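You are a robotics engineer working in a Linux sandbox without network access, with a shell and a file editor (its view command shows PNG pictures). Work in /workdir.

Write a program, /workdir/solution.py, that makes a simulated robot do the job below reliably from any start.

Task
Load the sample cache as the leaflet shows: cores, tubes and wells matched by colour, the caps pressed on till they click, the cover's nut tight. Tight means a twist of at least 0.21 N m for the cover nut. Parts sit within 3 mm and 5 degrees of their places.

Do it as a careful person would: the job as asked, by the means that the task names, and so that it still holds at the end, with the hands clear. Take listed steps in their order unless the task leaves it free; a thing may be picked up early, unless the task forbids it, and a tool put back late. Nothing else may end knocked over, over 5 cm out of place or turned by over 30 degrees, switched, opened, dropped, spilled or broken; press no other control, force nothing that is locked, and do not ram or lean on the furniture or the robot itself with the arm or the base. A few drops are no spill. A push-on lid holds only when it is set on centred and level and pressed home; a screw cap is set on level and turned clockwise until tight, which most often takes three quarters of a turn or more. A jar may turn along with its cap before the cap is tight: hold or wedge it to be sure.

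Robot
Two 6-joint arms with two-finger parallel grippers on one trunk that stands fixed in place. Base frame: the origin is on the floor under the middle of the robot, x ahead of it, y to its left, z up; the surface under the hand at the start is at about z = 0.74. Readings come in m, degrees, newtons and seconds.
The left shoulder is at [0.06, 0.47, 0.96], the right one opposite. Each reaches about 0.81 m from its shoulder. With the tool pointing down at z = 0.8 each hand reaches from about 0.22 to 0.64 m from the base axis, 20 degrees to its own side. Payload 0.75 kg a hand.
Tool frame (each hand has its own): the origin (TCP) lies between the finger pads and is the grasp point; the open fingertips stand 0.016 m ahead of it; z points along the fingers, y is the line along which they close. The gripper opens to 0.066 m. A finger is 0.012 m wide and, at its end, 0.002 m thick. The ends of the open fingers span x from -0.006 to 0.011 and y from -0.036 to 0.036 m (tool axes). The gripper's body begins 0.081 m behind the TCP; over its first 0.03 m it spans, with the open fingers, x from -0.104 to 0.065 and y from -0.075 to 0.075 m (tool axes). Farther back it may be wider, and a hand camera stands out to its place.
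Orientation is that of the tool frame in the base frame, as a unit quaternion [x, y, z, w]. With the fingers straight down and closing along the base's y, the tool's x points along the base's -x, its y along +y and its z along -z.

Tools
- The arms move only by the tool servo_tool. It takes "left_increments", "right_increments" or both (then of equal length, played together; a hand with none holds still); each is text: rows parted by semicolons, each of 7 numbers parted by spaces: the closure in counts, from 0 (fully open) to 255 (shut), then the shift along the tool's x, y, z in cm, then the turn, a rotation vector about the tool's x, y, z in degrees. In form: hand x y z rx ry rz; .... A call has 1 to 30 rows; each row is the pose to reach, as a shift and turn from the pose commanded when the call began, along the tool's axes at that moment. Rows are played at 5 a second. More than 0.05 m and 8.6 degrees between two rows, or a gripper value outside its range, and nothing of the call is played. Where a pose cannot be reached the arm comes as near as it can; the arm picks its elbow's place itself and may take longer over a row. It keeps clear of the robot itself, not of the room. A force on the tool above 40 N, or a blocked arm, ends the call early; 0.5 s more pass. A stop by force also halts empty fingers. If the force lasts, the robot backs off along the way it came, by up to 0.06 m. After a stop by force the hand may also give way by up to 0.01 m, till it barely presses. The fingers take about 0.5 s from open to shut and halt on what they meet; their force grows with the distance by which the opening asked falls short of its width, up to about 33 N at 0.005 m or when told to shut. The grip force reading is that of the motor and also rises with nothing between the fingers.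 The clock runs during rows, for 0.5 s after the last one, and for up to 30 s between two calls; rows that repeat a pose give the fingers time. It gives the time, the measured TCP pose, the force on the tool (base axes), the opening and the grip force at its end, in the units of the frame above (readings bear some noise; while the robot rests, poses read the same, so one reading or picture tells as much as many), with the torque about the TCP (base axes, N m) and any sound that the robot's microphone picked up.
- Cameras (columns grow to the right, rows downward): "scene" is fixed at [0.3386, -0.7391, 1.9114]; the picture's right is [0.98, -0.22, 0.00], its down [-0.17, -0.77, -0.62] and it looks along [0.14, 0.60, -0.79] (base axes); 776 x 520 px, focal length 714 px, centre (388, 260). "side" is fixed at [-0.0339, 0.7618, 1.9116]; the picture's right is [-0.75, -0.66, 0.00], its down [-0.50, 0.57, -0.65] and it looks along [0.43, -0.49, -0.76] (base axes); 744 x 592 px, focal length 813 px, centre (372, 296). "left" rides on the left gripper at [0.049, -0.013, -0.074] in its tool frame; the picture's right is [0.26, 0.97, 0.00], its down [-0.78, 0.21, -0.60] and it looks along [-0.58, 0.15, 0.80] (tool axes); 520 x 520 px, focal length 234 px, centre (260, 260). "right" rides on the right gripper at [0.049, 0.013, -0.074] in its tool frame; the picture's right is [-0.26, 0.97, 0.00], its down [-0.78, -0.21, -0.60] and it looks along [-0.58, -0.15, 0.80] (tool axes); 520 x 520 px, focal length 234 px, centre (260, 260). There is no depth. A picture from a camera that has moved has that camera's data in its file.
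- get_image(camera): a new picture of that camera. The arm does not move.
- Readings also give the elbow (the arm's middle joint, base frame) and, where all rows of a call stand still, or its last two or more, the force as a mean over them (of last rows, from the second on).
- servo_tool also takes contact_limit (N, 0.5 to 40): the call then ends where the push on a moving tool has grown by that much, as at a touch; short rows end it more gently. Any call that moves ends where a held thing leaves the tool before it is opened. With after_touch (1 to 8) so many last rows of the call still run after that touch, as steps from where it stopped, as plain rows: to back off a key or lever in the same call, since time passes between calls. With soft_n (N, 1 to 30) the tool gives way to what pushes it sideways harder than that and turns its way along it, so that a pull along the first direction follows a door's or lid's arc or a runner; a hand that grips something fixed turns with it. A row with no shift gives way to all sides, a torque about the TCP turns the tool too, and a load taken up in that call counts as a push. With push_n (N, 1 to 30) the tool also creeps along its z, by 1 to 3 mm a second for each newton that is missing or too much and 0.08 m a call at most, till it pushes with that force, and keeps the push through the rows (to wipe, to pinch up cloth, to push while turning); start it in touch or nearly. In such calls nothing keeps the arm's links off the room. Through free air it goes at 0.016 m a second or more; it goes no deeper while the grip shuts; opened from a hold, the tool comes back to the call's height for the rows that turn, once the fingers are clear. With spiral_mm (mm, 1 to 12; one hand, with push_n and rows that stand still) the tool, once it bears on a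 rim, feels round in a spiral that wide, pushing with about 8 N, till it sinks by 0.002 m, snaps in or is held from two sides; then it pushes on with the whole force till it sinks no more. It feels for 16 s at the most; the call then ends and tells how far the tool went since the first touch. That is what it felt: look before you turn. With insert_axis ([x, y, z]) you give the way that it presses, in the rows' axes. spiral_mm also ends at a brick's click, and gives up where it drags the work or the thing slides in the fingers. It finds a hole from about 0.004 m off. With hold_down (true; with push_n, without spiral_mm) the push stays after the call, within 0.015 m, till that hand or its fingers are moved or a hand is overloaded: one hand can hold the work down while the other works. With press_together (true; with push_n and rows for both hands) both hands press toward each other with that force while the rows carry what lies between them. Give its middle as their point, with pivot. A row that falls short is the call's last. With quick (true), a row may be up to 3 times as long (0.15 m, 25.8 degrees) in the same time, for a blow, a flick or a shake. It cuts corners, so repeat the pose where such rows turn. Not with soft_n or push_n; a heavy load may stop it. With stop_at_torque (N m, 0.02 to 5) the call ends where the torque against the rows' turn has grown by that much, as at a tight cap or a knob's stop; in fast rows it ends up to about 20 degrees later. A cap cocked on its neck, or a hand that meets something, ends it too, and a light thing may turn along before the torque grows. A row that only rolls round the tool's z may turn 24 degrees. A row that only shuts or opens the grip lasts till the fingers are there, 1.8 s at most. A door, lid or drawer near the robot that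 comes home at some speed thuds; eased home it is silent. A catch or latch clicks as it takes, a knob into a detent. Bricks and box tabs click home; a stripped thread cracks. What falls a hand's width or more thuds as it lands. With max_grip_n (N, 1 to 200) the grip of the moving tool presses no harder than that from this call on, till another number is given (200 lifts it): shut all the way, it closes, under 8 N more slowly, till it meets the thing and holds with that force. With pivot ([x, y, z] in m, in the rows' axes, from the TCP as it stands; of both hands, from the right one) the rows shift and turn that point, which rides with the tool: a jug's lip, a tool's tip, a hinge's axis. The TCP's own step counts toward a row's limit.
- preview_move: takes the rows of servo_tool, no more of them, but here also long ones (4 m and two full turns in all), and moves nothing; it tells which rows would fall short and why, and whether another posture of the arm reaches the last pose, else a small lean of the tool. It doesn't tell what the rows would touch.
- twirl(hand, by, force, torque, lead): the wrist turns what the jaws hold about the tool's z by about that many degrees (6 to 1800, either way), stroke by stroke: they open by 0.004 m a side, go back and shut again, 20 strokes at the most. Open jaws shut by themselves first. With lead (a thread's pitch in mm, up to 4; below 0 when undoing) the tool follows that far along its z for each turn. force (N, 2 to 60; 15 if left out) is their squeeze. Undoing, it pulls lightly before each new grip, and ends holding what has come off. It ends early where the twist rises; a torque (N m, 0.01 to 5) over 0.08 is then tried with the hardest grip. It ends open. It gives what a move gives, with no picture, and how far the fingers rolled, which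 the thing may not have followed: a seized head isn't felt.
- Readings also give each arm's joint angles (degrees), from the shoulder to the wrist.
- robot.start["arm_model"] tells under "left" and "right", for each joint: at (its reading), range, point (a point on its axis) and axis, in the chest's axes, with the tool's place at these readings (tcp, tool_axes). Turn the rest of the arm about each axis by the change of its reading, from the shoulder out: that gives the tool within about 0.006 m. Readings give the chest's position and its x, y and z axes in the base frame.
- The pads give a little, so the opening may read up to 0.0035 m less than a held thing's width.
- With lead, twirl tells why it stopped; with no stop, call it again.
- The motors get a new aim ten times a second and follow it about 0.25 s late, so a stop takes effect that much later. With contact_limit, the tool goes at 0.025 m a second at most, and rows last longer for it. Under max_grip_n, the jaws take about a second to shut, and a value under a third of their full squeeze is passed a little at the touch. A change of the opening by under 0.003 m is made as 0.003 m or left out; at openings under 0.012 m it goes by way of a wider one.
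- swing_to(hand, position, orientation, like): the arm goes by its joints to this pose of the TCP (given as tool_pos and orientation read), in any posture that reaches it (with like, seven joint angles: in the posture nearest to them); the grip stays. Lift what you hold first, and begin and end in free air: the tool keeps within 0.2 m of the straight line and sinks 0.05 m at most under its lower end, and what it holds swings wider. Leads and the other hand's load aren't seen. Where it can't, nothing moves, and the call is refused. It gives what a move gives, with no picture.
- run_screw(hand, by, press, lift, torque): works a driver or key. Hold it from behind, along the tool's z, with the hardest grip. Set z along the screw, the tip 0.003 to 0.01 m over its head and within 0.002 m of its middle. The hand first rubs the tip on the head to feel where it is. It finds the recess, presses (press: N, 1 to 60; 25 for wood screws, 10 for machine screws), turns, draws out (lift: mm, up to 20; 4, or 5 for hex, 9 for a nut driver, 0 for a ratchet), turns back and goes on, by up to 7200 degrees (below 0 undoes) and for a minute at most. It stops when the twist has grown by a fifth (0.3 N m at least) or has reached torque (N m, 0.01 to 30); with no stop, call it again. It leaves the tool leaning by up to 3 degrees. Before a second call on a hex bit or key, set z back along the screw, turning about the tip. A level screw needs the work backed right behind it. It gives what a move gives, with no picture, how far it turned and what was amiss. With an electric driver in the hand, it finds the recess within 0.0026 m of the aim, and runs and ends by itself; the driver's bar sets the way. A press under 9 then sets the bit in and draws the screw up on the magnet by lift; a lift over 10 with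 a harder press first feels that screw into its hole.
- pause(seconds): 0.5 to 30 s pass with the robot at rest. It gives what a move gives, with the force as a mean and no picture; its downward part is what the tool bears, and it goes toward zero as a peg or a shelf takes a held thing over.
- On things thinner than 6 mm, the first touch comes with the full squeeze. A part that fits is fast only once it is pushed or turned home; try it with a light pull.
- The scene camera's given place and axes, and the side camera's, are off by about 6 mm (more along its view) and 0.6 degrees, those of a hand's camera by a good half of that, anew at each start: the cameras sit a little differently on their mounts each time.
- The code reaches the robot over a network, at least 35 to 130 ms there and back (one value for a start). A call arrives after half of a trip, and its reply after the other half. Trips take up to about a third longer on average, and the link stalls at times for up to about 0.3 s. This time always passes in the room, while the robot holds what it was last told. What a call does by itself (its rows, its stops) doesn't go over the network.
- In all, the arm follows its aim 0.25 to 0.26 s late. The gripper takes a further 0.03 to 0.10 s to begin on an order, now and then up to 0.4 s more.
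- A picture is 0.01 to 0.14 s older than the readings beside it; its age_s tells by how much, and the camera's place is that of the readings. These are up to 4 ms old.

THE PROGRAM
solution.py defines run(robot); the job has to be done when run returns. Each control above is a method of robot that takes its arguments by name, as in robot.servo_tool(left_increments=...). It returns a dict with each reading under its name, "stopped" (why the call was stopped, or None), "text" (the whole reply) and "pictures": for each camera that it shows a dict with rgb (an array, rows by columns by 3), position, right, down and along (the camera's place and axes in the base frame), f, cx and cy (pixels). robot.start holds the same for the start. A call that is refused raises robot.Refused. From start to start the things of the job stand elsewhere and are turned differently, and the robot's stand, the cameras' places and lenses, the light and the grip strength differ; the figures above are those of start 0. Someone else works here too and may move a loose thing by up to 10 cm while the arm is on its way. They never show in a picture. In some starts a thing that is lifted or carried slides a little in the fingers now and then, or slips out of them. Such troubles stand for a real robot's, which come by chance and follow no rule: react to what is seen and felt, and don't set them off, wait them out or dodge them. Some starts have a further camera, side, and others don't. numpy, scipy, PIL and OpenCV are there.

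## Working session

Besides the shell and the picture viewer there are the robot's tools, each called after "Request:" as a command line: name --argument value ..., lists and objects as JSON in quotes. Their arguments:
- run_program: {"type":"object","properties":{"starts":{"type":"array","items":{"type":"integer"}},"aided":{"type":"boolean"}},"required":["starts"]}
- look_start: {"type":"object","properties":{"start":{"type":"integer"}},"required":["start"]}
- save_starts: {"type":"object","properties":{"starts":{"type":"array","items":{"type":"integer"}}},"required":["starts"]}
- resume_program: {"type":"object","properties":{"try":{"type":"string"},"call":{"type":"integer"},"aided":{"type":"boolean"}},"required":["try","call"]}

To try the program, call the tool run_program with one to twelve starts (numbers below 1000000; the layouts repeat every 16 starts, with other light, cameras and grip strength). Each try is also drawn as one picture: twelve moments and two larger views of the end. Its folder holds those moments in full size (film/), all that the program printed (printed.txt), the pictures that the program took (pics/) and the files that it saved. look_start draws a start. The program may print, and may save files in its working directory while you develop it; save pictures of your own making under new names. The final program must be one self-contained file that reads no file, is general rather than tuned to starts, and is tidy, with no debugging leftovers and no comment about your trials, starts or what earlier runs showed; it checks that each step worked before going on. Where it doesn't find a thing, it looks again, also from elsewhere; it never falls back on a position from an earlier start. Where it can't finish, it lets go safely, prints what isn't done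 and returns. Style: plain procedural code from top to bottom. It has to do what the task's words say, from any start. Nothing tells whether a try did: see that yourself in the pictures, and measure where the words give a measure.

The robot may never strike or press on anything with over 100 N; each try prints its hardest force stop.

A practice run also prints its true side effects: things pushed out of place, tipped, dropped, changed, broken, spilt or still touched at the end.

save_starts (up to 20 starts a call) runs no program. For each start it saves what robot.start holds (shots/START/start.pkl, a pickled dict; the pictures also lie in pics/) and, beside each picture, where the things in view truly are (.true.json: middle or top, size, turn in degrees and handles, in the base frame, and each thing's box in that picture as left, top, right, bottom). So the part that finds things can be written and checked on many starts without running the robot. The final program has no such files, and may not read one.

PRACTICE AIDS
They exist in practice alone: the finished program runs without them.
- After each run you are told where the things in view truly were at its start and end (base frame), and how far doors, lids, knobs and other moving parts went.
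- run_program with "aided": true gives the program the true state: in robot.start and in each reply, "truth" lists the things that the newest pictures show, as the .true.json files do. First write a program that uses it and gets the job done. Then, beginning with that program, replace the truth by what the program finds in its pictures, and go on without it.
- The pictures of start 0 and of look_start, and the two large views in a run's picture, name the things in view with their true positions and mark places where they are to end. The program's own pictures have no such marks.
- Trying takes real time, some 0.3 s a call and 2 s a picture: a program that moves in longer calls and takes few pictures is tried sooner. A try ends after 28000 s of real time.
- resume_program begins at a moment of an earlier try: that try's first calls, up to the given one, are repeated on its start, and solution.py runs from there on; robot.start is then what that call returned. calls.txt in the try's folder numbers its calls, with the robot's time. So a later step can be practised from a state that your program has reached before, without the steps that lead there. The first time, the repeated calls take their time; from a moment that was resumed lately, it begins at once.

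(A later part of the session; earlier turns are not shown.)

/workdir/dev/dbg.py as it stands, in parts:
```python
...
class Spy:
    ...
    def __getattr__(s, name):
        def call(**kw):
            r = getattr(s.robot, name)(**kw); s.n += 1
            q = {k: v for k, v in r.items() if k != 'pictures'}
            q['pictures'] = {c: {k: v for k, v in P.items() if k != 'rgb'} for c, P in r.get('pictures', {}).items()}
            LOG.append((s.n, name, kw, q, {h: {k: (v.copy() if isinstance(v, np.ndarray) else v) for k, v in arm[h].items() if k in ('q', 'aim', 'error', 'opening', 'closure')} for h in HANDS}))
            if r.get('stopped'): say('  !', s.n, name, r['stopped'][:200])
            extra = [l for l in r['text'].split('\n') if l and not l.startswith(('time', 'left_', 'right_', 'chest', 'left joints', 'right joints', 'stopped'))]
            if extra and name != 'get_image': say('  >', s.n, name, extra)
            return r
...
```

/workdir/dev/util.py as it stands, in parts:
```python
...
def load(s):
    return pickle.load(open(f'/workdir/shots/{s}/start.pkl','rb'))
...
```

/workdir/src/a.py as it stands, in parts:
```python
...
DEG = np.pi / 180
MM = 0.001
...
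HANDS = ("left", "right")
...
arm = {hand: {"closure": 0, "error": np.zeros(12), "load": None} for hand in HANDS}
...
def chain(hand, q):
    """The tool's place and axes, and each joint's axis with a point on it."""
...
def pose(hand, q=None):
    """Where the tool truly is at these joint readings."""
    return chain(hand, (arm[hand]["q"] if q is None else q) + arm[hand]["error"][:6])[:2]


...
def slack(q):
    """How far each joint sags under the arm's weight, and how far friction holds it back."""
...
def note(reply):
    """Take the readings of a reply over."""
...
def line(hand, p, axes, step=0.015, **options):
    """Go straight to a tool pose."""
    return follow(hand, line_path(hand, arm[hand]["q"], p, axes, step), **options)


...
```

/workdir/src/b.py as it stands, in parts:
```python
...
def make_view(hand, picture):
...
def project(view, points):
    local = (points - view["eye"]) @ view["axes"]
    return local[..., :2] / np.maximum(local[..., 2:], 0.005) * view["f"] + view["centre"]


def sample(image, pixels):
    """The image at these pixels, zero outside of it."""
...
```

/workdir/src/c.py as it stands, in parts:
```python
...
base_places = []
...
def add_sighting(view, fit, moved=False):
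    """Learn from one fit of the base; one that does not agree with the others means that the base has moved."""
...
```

```bash
cd /workdir; sed -i "s/'left joints', 'right joints', 'stopped'/'left joints', 'right joints', 'stop'/" dev/dbg.py; cat > dev/lib.py <<'E'
import pickle,sys,time,glob,json
for _n in sorted(glob.glob('/workdir/src/[a-y].py')): exec(compile(open(_n).read(),_n,'exec'))
sys.path.insert(0,'/workdir/dev'); from plot import grid as gridim, plot
np.set_printoptions(precision=2,suppress=True,linewidth=200)
def loadlog(d): return pickle.load(open(f'/workdir/runs/{d}/log.pkl','rb'))
E
python3 - <<'E'
exec(open('dev/lib.py').read())
grab=lambda s,n: None
for d,rng in (('007_start4',(range(0,400))),('007_start0',range(98,122))):
    L=loadlog(d)[0]; prev=None
    for n,name,kw,r,a in L:
        if prev is not None and prev[1]=='servo_tool' and 'left_increments' in prev[2] and prev[0] in rng and (d[-1]=='0' or prev[0]<40 or 54<prev[0]<76):
            aim=a['left']['aim']; q=a['left']['q']; s,f=slack(q); pr=prev[3]
            print(prev[0],len(prev[2]['left_increments'].split(';')),(q/DEG).round(0),(aim+s-q)/DEG,(f/DEG)[1:3],np.array(pr['left_wrist_force']),(chain('left',q)[0]-chain('left',aim+s)[0])*1000)
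        prev=(n,name,kw,r,a)
E
grep settle runs/007_start0/out.txt | head -3;  grep settle runs/007_start14/out.txt | head -4
```

```text
2 16 [-27. -23. 123.   0.  78.   0.] [-0.02  0.26  0.66  0.15 -0.07  0.02] [0.4  0.42] [ 3.1 -2.2  1.7] [ 2.08 -1.57  4.48]
3 18 [-41.  16.  78.  -0.  60.   0.] [-0.14  1.34  0.01  0.03 -0.42 -0.22] [0.77 0.45] [-4.   4.6 -2.2] [-1.41  2.72 11.81]
5 8 [-39.  31.  68.   1.  54.   0.] [ 0.24  1.46  0.09 -0.28 -0.18  0.11] [0.88 0.45] [-4.9  4.5 -0.3] [-1.09 -1.32 15.47]
7 29 [-58.  34.  73.  43.  56. -80.] [-0.22  1.3   1.1   0.12 -0.34 -0.5 ] [0.88 0.43] [ 0.6 -1.6  1.5] [ 4.11 -2.04 19.44]
9 30 [-37.  34.  74.  -3.  55.   7.] [ 0.18  1.22  0.57 -0.33 -0.13  0.38] [0.87 0.43] [-2.   1.6  0.4] [ 2.65 -3.09 15.17]
10 25 [-20.  34.  74. -40.  55.  77.] [ 0.09  1.3   0.71  0.07 -0.26  0.34] [0.88 0.43] [-1.2  1.4  1.4] [ 2.4  -2.31 17.31]
12 29 [-39.  17. 121.   1. -15.  -2.] [-0.11 -0.01  0.81  0.32 -0.4  -0.27] [0.69 0.38] [ 4.9 -2.9 -2.3] [ 3.88 -1.49  3.95]
14 17 [-39.  29.  86.   1.  28.  -2.] [ 0.03  1.49  0.03  0.54 -0.06 -0.4 ] [0.84 0.43] [-5.3  4.3  0.2] [ 0.45 -1.93 15.35]
16 20 [-28. -23. 123.   2.  78.  -2.] [ 0.04  0.29  0.85  0.11 -0.02  0.04] [0.4  0.43] [ 3.2 -2.4  0.8] [ 2.84 -2.09  5.65]
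30 22 [-39.  23.  94.   2.  21.  -2.] [ 0.01  1.42  0.25 -0.35 -0.61  0.43] [0.8  0.43] [-3.8  3.4  0.6] [ 0.74 -0.12 14.52]
32 3 [-39.  23.  95.   1.  20.  -1.] [ 0.05  1.38  0.71  0.49 -0.01 -0.73] [0.8  0.43] [ 0.6 -1.1  2.2] [ 2.93 -3.74 18.55]
34 7 [-39.  37.  82.   1.  18.  -2.] [-0.2   1.54  0.09  0.8  -0.15 -0.61] [0.89 0.43] [-5.3  4.9  0.1] [ 2.98 -0.71 17.01]
36 10 [-39.  53.  64.   1.  21.  -2.] [-0.11  1.59  0.1   0.44 -0.07 -0.63] [0.98 0.43] [-6.8  6.   1.5] [ 4.26 -2.47 19.22]
37 3 [-39.  53.  64.   2.  21.  -2.] [-0.14  1.41  0.55  0.26 -0.43 -0.14] [0.98 0.43] [-0.9  1.3  1.7] [ 5.27 -2.47 19.35]
39 5 [-40.  51.  69.   5.  17.  -6.] [-1.74 -0.03  1.49 -0.22  0.19 -0.07] [0.96 0.43] [16.6 -9.3 -4.3] [19.28 10.26 10.27]
55 3 [-52.  34. 104.  87.   7. -97.] [-6.02  2.33  2.3   2.2  -1.4  -3.59] [0.8  0.37] [14.5  2.8  8.9] [61.33 19.37 34.43]
56 3 [ -54.   34.  106.   91.    8. -103.] [-5.75  2.45  2.18  1.09 -1.08 -2.68] [0.8  0.37] [17.8 -0.4 10.1] [58.31 15.13 34.79]
58 8 [ -59.   35.  103.   86.    9. -100.] [-4.02  0.91 -0.24  0.3  -1.02 -0.88] [0.81 0.38] [3.4 9.2 0.2] [36.13 22.    7.5 ]
59 7 [-65.  36. 100.  75.  13. -93.] [-4.02  1.04 -0.32  2.36 -1.13 -3.26] [0.82 0.38] [ 5.5 11.4  0.2] [37.37 21.07  7.08]
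61 7 [-65.  36. 100.  74.  13. -92.] [ 0.15 -0.09  0.24  0.65  0.19 -0.69] [0.82 0.38] [  1.4  -5.3 -10.5] [-1.5  -2.11  0.23]
62 3 [-65.  36.  99.  74.  13. -92.] [-0.02 -0.17  0.49  0.53 -0.35 -0.8 ] [0.83 0.38] [ 0.8 -1.3 -3.3] [ 1.89 -1.2   0.9 ]
63 10 [-69.  14. 116.  60.  19. -79.] [-0.19 -0.04  0.58 -0.27 -0.1  -0.24] [0.69 0.4 ] [ 2.1 -3.9 -2.3] [ 3.05 -2.23  3.38]
66 28 [-60.  30.  74.   2.  54.  -2.] [ 0.15  1.26  0.43 -0.43 -0.47  0.23] [0.86 0.44] [-3.4  5.9 -0.4] [ 0.43 -1.18 14.63]
67 4 [-60.  28.  71.   2.  59.  -2.] [ 0.12 -0.1  -0.31 -0.28  0.33 -0.05] [0.85 0.44] [ 0.2 -0.7 -3.6] [-0.4  -0.05 -2.51]
68 5 [-60.  30.  73.   2.  54.  -3.] [-0.01  1.26  1.22 -0.52 -0.57  0.25] [0.86 0.44] [ 0.7 -0.1  2.6] [ 3.69 -3.1  19.54]
69 2 [-60.  30.  74.   2.  54.  -2.] [ 0.    1.36  1.09 -0.77 -0.49  0.48] [0.86 0.44] [ 0.3 -1.5  2.9] [ 4.17 -2.89 19.71]
70 2 [-60.  31.  73.   1.  55.  -2.] [ 0.    1.14  0.36 -0.41 -0.24  0.  ] [0.86 0.44] [-3.6  6.4 -0.9] [ 1.82 -0.85 13.26]
71 2 [-60.  30.  74.   2.  54.  -2.] [ 0.03 -0.47  1.03 -0.1  -0.39  0.03] [0.86 0.44] [ 4.1 -7.  -1.2] [ 1.6  -2.69  1.42]
72 3 [-60.  29.  70.   2.  60.  -2.] [-0.07 -0.58  0.49 -0.36 -0.41  0.19] [0.86 0.44] [ 1.5 -1.5 -2.8] [ 1.9   0.29 -3.05]
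73 5 [-60.  30.  74.   2.  54.  -2.] [ 0.19  1.53  0.62 -0.52  0.03  0.2 ] [0.86 0.44] [-0.1 -0.8  1.1] [ 1.58 -3.65 19.17]
74 2 [-60.  31.  74.   2.  54.  -2.] [ 0.17  1.44  0.69 -0.43  0.08 -0.02] [0.86 0.44] [-0.4  1.1  1.3] [ 1.98 -4.24 18.67]
75 2 [-60.  31.  74.   2.  54.  -2.] [ 0.06 -0.49  0.77 -0.26 -0.34 -0.01] [0.86 0.44] [ 3.4 -5.3 -2. ] [ 1.16 -1.77 -0.39]
98 2 [-43.  25. 124. -31. -15.  25.] [-6.46  2.    2.01  0.06  1.73 -1.19] [0.69 0.34] [19.4  4.4 10.8] [54.53 22.08 29.24]
99 2 [-46.  25. 124. -34. -15.  27.] [-4.82  1.92  1.83  1.26  1.61 -2.42] [0.69 0.33] [13.9  3.5 10.4] [44.65 13.31 27.02]
101 9 [-53.  27. 121. -47. -14.  37.] [-1.28  0.16 -0.81  2.33 -0.5  -2.53] [0.71 0.34] [ -2.7   6.3 -11.3] [ 4.19 12.94 -4.63]
102 9 [-62.  30. 115. -70. -15.  54.] [-0.11 -0.24 -1.06  1.31 -0.32 -1.51] [0.74 0.35] [ -4.4   5.3 -11.6] [-3.87  8.02 -8.95]
103 10 [-69.  33. 105. -92. -20.  71.] [-0.29 -0.46 -1.07  1.21 -0.19 -1.69] [0.79 0.37] [ -2.6   6.6 -14.4] [ -1.37   9.31 -11.55]
104 9 [ -64.   38.   97. -106.  -26.   83.] [-0.37 -0.21 -1.57 -0.05 -0.39 -0.03] [0.84 0.38] [ -2.7   7.9 -14.7] [ -2.1   10.05 -11.22]
105 13 [ -64.   38.   96. -107.  -22.   87.] [-7.6   1.27  1.33 -0.58  2.36 -1.52] [0.84 0.38] [14.5  8.7  9.9] [75.47 30.94 20.91]
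106 3 [ -64.   38.   97. -106.  -22.   86.] [ 0.    1.17  0.34 -0.09  0.01  0.  ] [0.84 0.38] [-1.1  1.2 -0.5] [ 2.54 -4.98 13.42]
108 3 [ -64.   38.   97. -107.  -22.   87.] [ 0.02  0.05 -0.03  0.66  0.18 -0.66] [0.84 0.38] [ 0.2 -0.2 -8.1] [-0.31  0.8  -0.17]
109 3 [ -64.   38.   96. -107.  -22.   87.] [ 0.01  0.12  0.14  0.58  0.26 -0.84] [0.84 0.38] [ 0.1  0.2 -4.1] [ 0.6  -0.01  1.55]
110 9 [ -70.   17.  112. -117.  -28.   94.] [-0.03  0.12  0.64 -0.67 -0.15  0.38] [0.71 0.4 ] [ 2.4 -5.5 -1.7] [ 1.98 -4.3   5.63]
113 30 [-61.  27.  83. -29.  32.  25.] [ 0.23  1.65 -0.02 -0.14  0.01 -0.17] [0.84 0.44] [-3.6  5.6  0. ] [-1.85 -1.15 17.07]
114 12 [-57.  31.  73.   2.  54.  -0.] [ 0.09  1.59  0.19  0.29  0.03 -0.55] [0.87 0.44] [-5.2  6.1 -1.2] [-0.44 -2.59 17.09]
115 4 [-57.  29.  69.   2.  60.  -0.] [-0.16 -0.08  0.26  0.1  -0.24 -0.25] [0.86 0.44] [-0.2  0.4 -3.5] [1.21 0.49 0.63]
116 6 [-57.  31.  72.   2.  54.  -0.] [-0.06  1.63  0.8  -0.1  -0.05 -0.16] [0.87 0.44] [ 0.6 -1.1  3. ] [ 3.17 -3.31 21.35]
117 2 [-57.  32.  73.   2.  54.  -0.] [ 0.14  1.59  0.97 -0.02  0.03 -0.09] [0.87 0.44] [-0.9  1.2  1.2] [ 2.09 -5.67 21.86]
118 2 [-57.  31.  73.   2.  54.  -0.] [ 0.18 -0.2   0.98 -0.25 -0.44 -0.12] [0.87 0.44] [ 4.  -6.7 -1. ] [ 0.68 -3.02  3.69]
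119 2 [-57.  31.  73.   2.  54.  -0.] [ 0.22  1.22  0.49  0.04 -0.67 -0.38] [0.87 0.44] [-1.7  3.4 -0.5] [-1.37 -1.97 14.46]
120 4 [-57.  30.  68.   2.  60.  -0.] [-0.19 -0.21  0.27  0.29 -0.32 -0.61] [0.86 0.44] [ 0.7 -1.2 -3.5] [ 0.88  0.53 -0.76]
121 6 [-57.  31.  72.   3.  54.  -1.] [ 0.05  1.77  0.65 -0.16  0.05 -0.04] [0.87 0.44] [ 1.1 -0.9  2.5] [ 2.25 -3.61 21.96]
settle [ 2.62 -0.91 10.1 ] [0.25 0.09 0.4 ] [-0.51 -0.01  4.67] [-0.4  -1.17  5.02]
settle [ 2.35 -0.85 10.69] [-0.35 -1.73 -1.4 ] [-0.1  -0.4   4.39] [0.25 0.44 4.81]
settle [ 2.57  0.98 10.02] [-0.97 -0.98 -0.18] [ 2.42 -0.18  2.64] [2.95 0.27 9.54]
settle [ 0.68 14.63  9.31] [-0.18 -0.75 -1.99] [ 0.57 13.42  9.55] [ 0.34  0.55 10.12]
settle [ 0.02 14.43  8.71] [-2.22 -0.57 -4.61] [ 0.55 13.29 11.84] [ 1.39  2.53 11.02]
settle [ 0.71 13.65 10.14] [ 0.46  0.27 -0.82] [0.06 1.55 9.32] [ 2.    4.89 10.4 ]
settle [-0.2  12.85  7.88] [-1.35  1.1  -4.03] [-0.52  1.22  8.42] [ 1.69 13.63 13.7 ]
```

```bash
cd /workdir; cat >> dev/lib.py <<'E'
def logviews(d,hand=None):
    L,err,bp,keep=loadlog(d)
    for h in HANDS: arm[h]['error']=err[h]
    base_places[:]=bp; out=[]
    for n,name,kw,r,a in L:
        for c,P in r['pictures'].items():
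            if c in HANDS and (hand is None or c==hand):
                fn=glob.glob(f'/workdir/runs/{d}/pics/{n:03d}_{c}.*g')
                if not fn: continue
                P=dict(P,rgb=cv2.imread(fn[0])[...,::-1].copy())
                for h in HANDS: arm[h].update(q=a[h]['q'],opening=a[h]['opening'])
                v=make_view(c,P); v.update(n=n,arms=a,truth=r.get('truth')); out.append(v)
    return out
def bgr(v): return np.clip(v['rgb'],0,255).astype(np.uint8)[...,::-1].copy()
E
ls runs/007_start0/pics | head -70 | tr '\n' ' '; python3 - <<'E'
exec(open('dev/lib.py').read())
V=logviews('007_start0'); print([v['n'] for v in V])
V=[v for v in V if v['hand']=='left'][8:22]
ims=[]
for v in V:
    p,R=pose('right',v['arms']['right']['q'])
    d=R.T@(v['eye']-p); print(v['n'],d*1000,np.arctan2(d[1],d[0])/DEG)
    ims.append(cv2.resize(bgr(v),(400,400),interpolation=cv2.INTER_AREA))
gridim(ims[:7]+ims[7:8],4)
E
```

```text
000_left.json 000_left.png 000_right.json 000_right.png 000_scene.json 000_scene.png 000_side.json 000_side.png 006_left.json 006_left.png 008_left.json 008_left.png 012_left.json 012_left.png 018_left.json 018_left.png 022_left.json 022_left.png 025_left.json 025_left.png 029_left.json 029_left.png 035_left.json 035_left.png 041_right.json 041_right.png 044_right.json 044_right.png 055_left.json 055_left.png 058_left.json 058_left.png 060_left.json 060_left.png 063_left.json 063_left.png 065_left.json 065_left.png 068_left.json 068_left.png 070_left.json 070_left.png 078_left.json 078_left.png 080_left.json 080_left.png 083_left.json 083_left.png 085_left.json 085_left.png 087_left.json 087_left.png 090_left.json 090_left.png 092_left.json 092_left.png 101_left.json 101_left.png 103_left.json 103_left.png 105_left.json 105_left.png 109_scene.json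 109_scene.png 127_scene.json 127_scene.png 135_scene.json 135_scene.png 139_left.json 139_left.png [6, 18, 25, 63, 65, 78, 80]Traceback (most recent call last):
  File "<stdin>", line 9, in <module>
  File "/workdir/dev/plot.py", line 20, in grid
    cv2.imwrite('/workdir/v/'+name,np.vstack([np.hstack(ims[i:i+n]) for i in range(0,len(ims),n)]))
                                   ~~~~~~~~~^^^^^^^^^^^^^^^^^^^^^^^^^^^^^^^^^^^^^^^^^^^^^^^^^^^^^^
    return _nx.concatenate(arrs, 0, dtype=dtype, casting=casting)
           ~~~~~~~~~~~~~~~^^^^^^^^^^^^^^^^^^^^^^^^^^^^^^^^^^^^^^^
ValueError: need at least one array to concatenate
```

View /workdir/v/a.png

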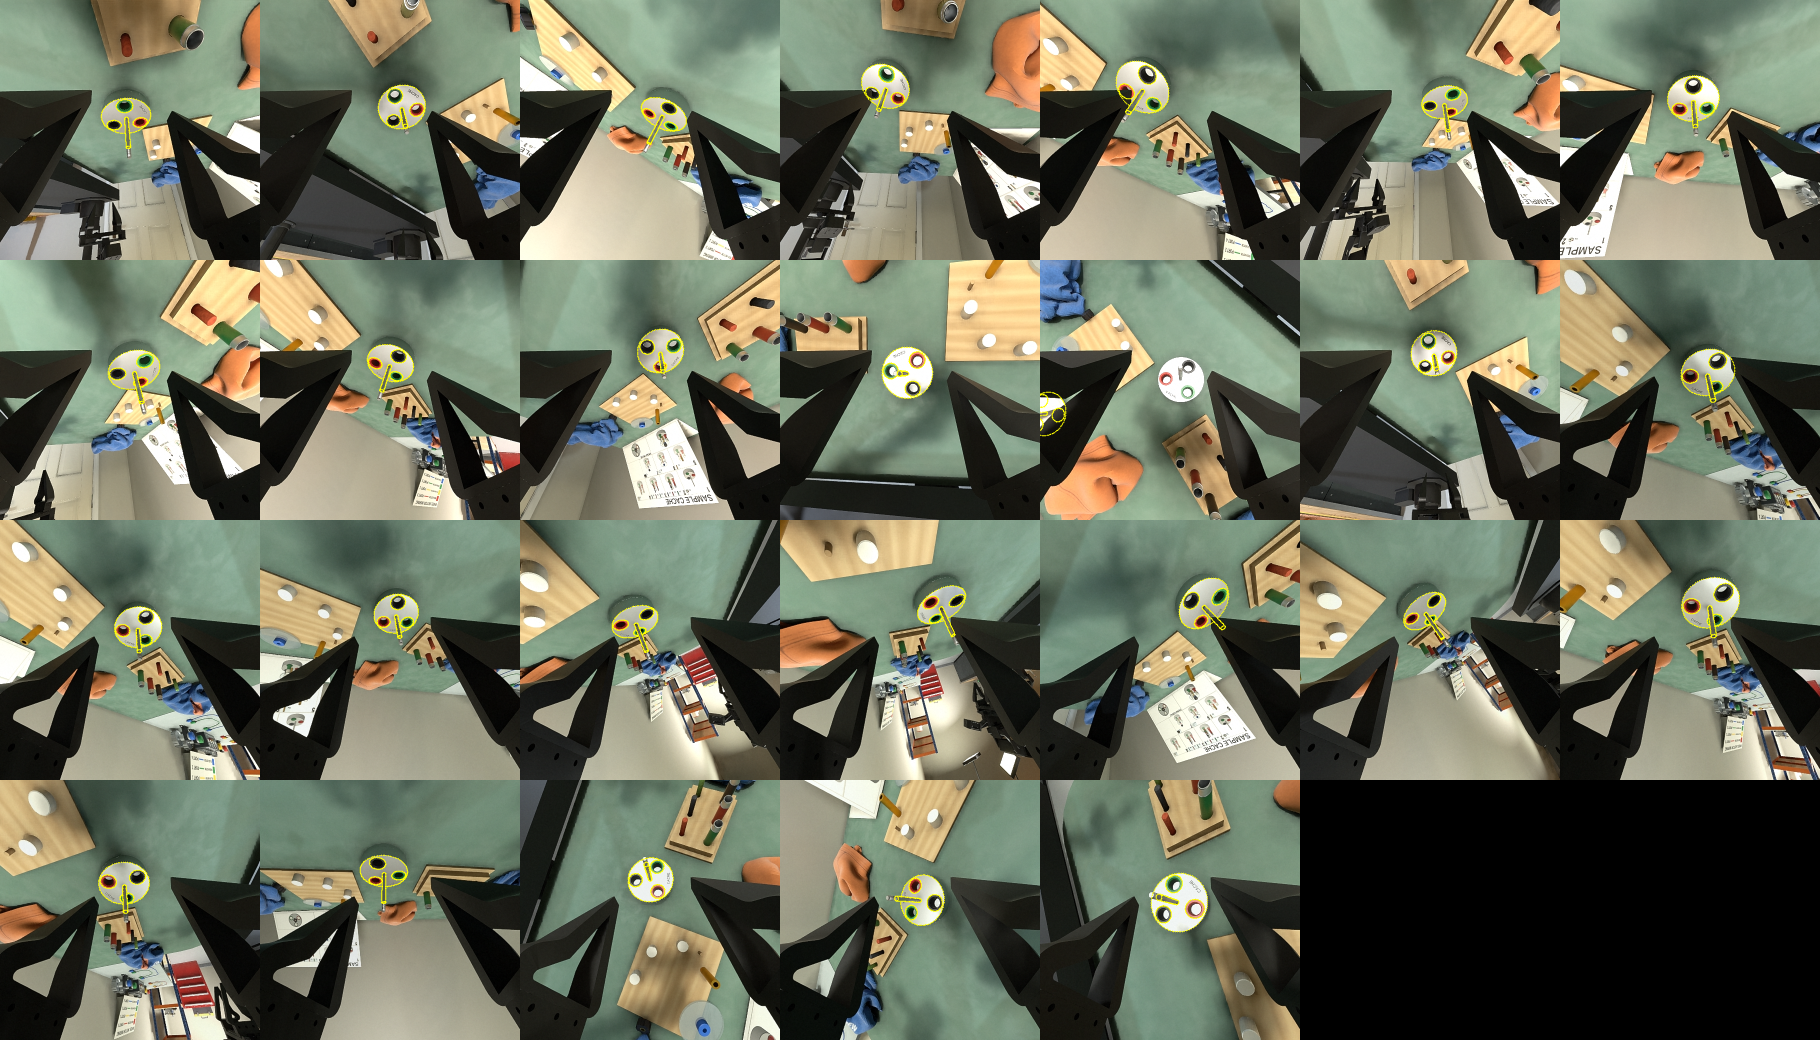

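```bash
cd /workdir; head -12 runs/007_start0/calls.txt | cut -c1-150; python3 - <<'E'
import re
s=open('dev/lib.py').read()
s=s.replace("base_places[:]=bp; out=[]","base_places[:]=bp; out=[]; files={c:sorted(glob.glob(f'/workdir/runs/{d}/pics/*_{c}.png'),key=lambda f:int(f.split('/')[-1].split('_')[0]))[1:] for c in HANDS}")
s=s.replace("""                fn=glob.glob(f'/workdir/runs/{d}/pics/{n:03d}_{c}.*g')
""","""                fn=[files[c].pop(0)]
""")
open('dev/lib.py','w').write(s)
E
python3 - <<'E'
exec(open('dev/lib.py').read())
V=logviews('007_start0')
V=[v for v in V if v['hand']=='left'][8:22]
ims=[]
for v in V:
    p,R=pose('right',v['arms']['right']['q'])
    d=R.T@(v['eye']-p); print(v['n'],d*1000,np.arctan2(d[1],d[0])/DEG)
    im=np.clip((bgr(v)/255.)**.55*255,0,255).astype(np.uint8)
    ims.append(cv2.resize(im[130:440,120:430],(400,400),interpolation=cv2.INTER_CUBIC))
gridim(ims[:7]+ims[7:8],4)
E
```

```text
1 5.7 s servo_tool
2 8.9 s servo_tool
3 13.1 s servo_tool
4 13.3 s get_image
5 16.2 s servo_tool
6 16.3 s get_image
7 23.1 s servo_tool
8 24.6 s servo_tool
9 24.7 s get_image
10 31.5 s servo_tool
11 38.2 s servo_tool
12 39.9 s servo_tool
39 [312.81 -13.25 -67.97] -2.4253518506851464
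41 [233.03 212.67 -75.77] 42.38389594524919
43 [ 14.01 312.65 -68.76] 87.43382454151613
45 [-211.55  233.37  -73.82] 132.19181563032518
47 [-312.4    14.39  -68.34] 177.3624539953392
49 [-232.43 -211.88  -73.39] -137.64786758356678
51 [ -14.34 -313.92  -72.65] -92.61508734267672
57 [313.06 -11.78 -70.  ] -2.1542096212648993
59 [233.61 210.56 -71.5 ] 42.02849442123468
61 [ 13.84 313.9  -72.85] 87.47539936163119
63 [-210.49  233.11  -69.9 ] 132.0818651473969
65 [-313.53   16.19  -71.29] 177.04367125572216
67 [-232.62 -211.17  -72.67] -137.76628201586436
69 [ -15.78 -313.31  -71.71] -92.88362837770443
```

View /workdir/v/a.png

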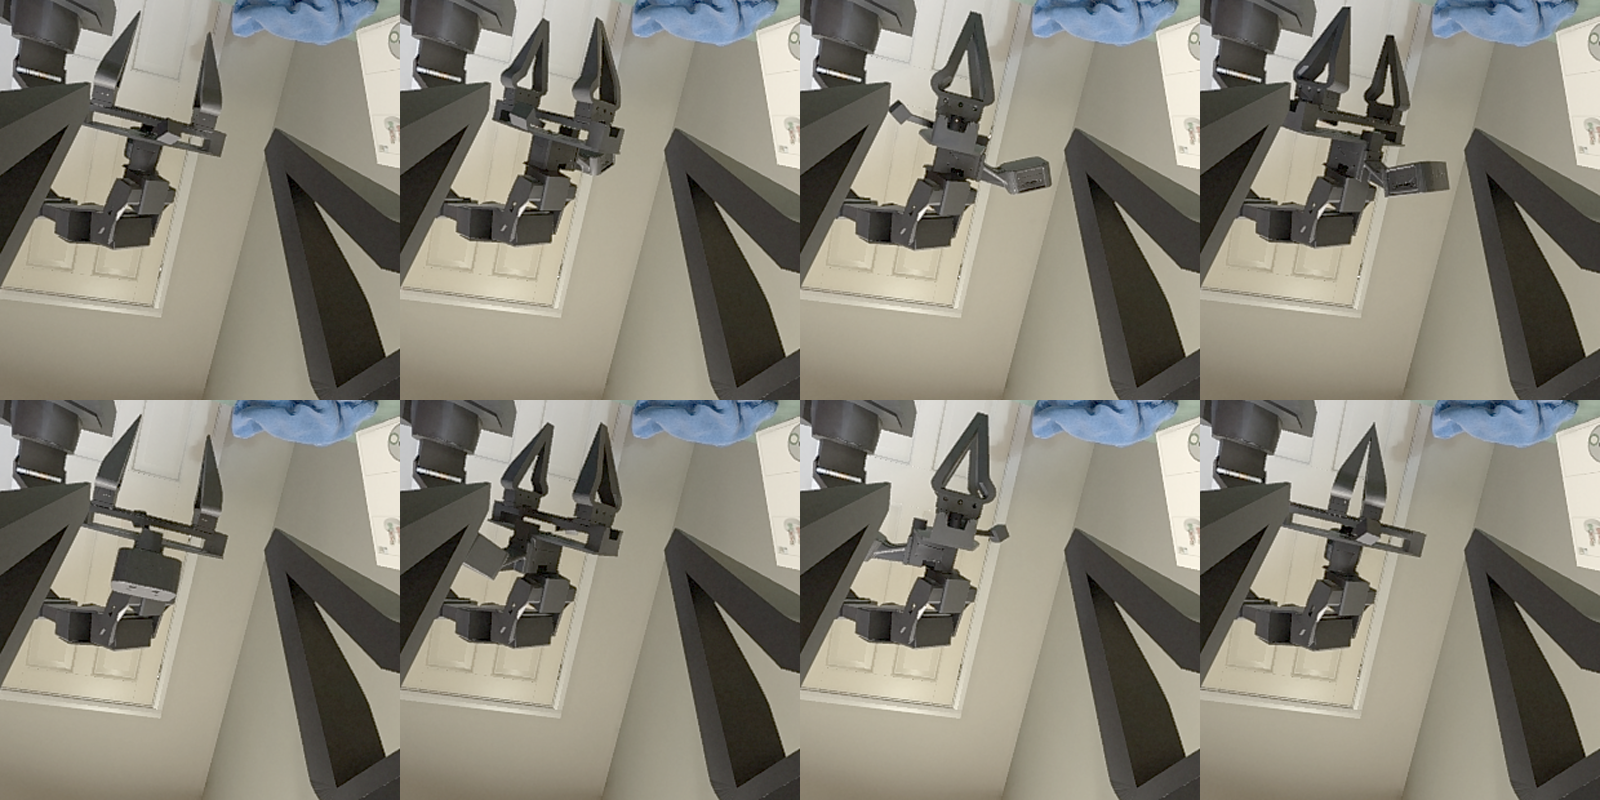

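```bash
cd /workdir; python3 - <<'E'
exec(open('dev/lib.py').read())
V=logviews('007_start0')
V=[v for v in V if v['hand']=='left'][8:22]
ims=[]
for i,ax,off in ((9,0,0.005),(13,0,-0.005),(0,1,0.0),(4,1,-.08)):
    v=V[i]; p,R=pose('right',v['arms']['right']['q']); k=3
    a,z=np.meshgrid(np.arange(-130,90,1/k)*MM,np.arange(30,-190,-1/k)*MM)
    X=np.zeros(a.shape+(3,)); X[...,ax]=a if ax==0 else a+.02; X[...,1-ax]=off; X[...,2]=z
    im=sample(v['rgb'],project(v,p+X@R.T))[...,::-1]; im=np.ascontiguousarray(np.clip((im/255.)**.55*255,0,255).astype(np.uint8))
    for t in range(-120,90,20):
        cv2.line(im,((t+130)*k,0),((t+130)*k,999),(0,0,255),1); cv2.putText(im,str(t+20*ax),((t+130)*k,10),0,.4,(0,0,0))
    for t in range(20,-190,-20):
        cv2.line(im,(0,(30-t)*k),(999,(30-t)*k),(0,0,255),1); cv2.putText(im,str(t),(0,(30-t)*k),0,.4,(0,0,0))
    ims.append(im)
gridim(ims,2)
E
```

```text
(no output)
```

View /workdir/v/a.png

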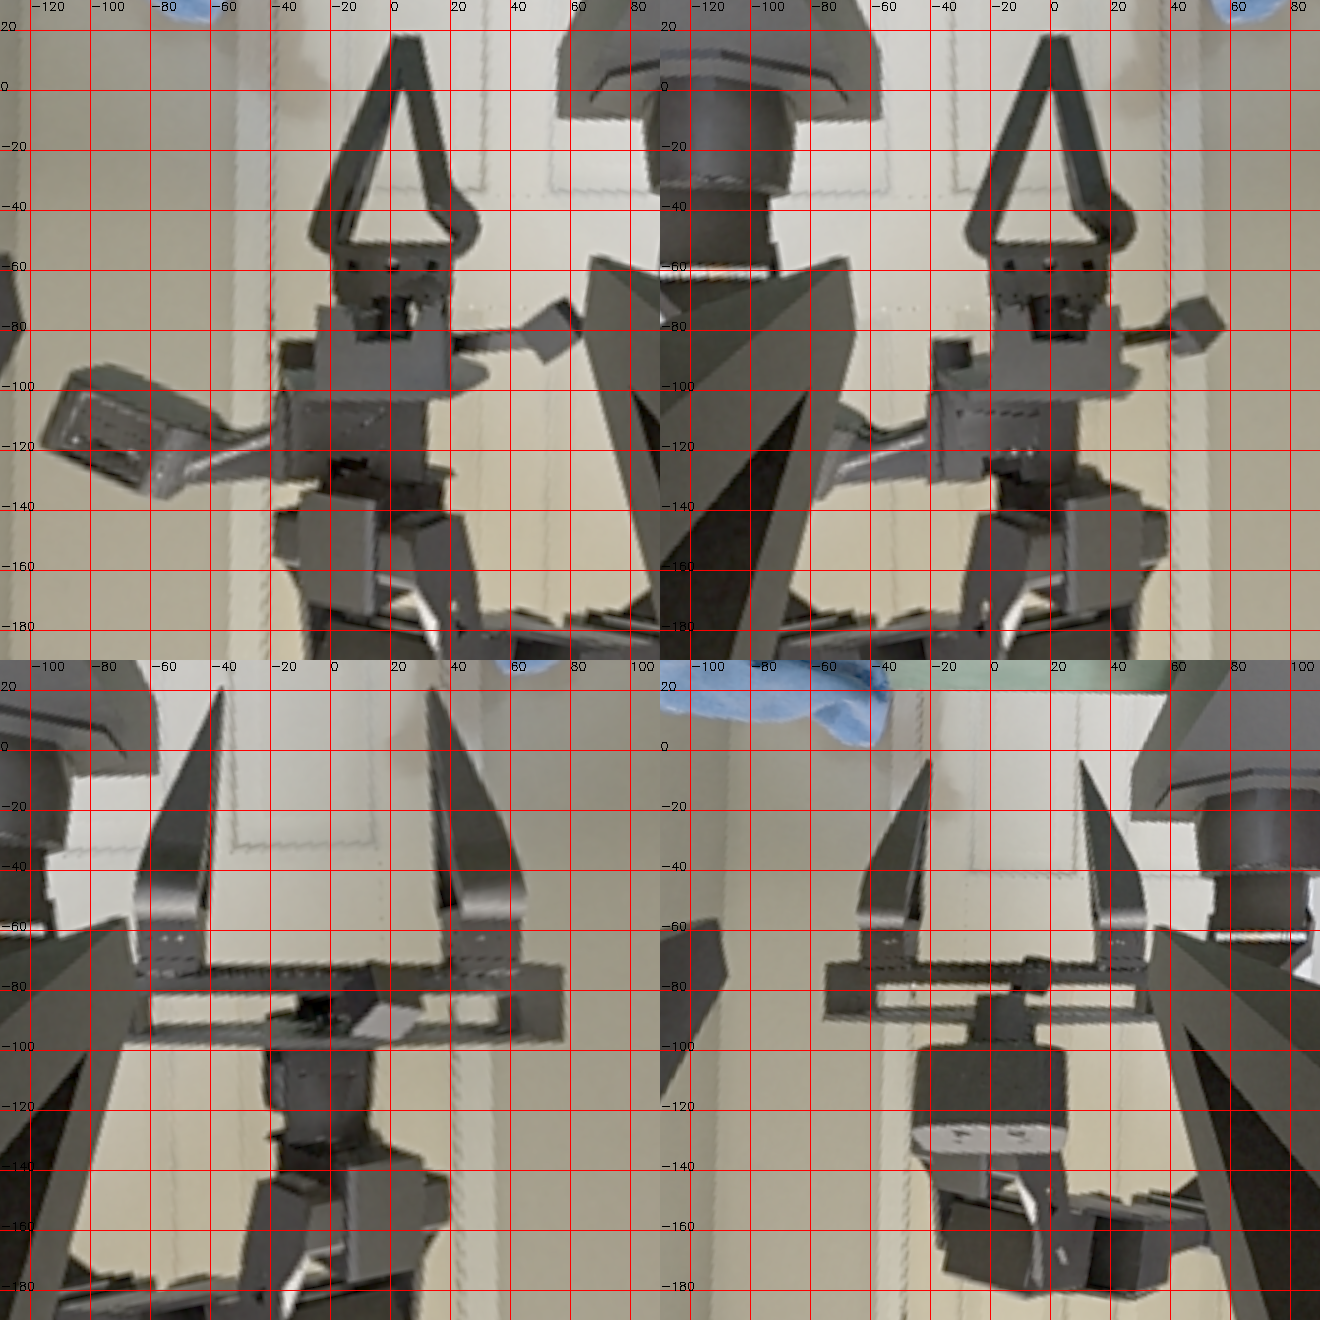

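```bash
cd /workdir; cat > dev/t3.py <<'E'
exec(open('dev/lib.py').read())
V=pickle.load(open('dev/t1.pkl','rb'))
for v in V:
    if v['fit']['support']>.7: add_sighting(dict(v),v['fit'])
L=pickle.load(open('runs/005_start1/log.pkl','rb')); ims=[]; F=[]
SEC=[(17,-2.5,7.5,0,2),(0,-9,11.5,0,10),(-48,-27,23,3,29),(-72,-20,20,4,29)]
for t,a,r in L:
    if 'left_tool_pos' in r: note(r)
    if t=='fing':
        h=list(r['pictures'])[0]; v=make_view(h,r['pictures'][h]); v['w']=arm[h]['opening']; F.append(v)
for v in [F[i] for i in (0,2,5,6,8,11)]:
    h=v['hand']; p,R=pose(h,v['q']); k=2.5; x0,y0=130,160
    im=np.clip((bgr(v)/255.)**.5*255,0,255).astype(np.uint8)[y0:y0+200,x0:x0+260]; im=cv2.resize(im,None,fx=k,fy=k,interpolation=cv2.INTER_CUBIC)
    for sgn in (-1,1):
        P=np.array([[(x,sgn*(v['w']*500+y),z) for x,y in ((a,c),(b,c),(b,d),(a,d))] for z,a,b,c,d in SEC])*MM
        U=np.rint((project(v,p+P@R.T)-[x0,y0]+.5)*k-.5).astype(np.int32)
        cv2.polylines(im,[U[0],U[1]],True,(0,255,255),1); cv2.polylines(im,[np.ascontiguousarray(U[:,i]) for i in range(4)],False,(0,0,255),1)
    print(h,v['w']); ims.append(im)
gridim(ims,3)
E
python3 dev/t3.py
```

```text
left 0.066
left 0.03
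left 0.0
right 0.066
right 0.03
right 0.0
```

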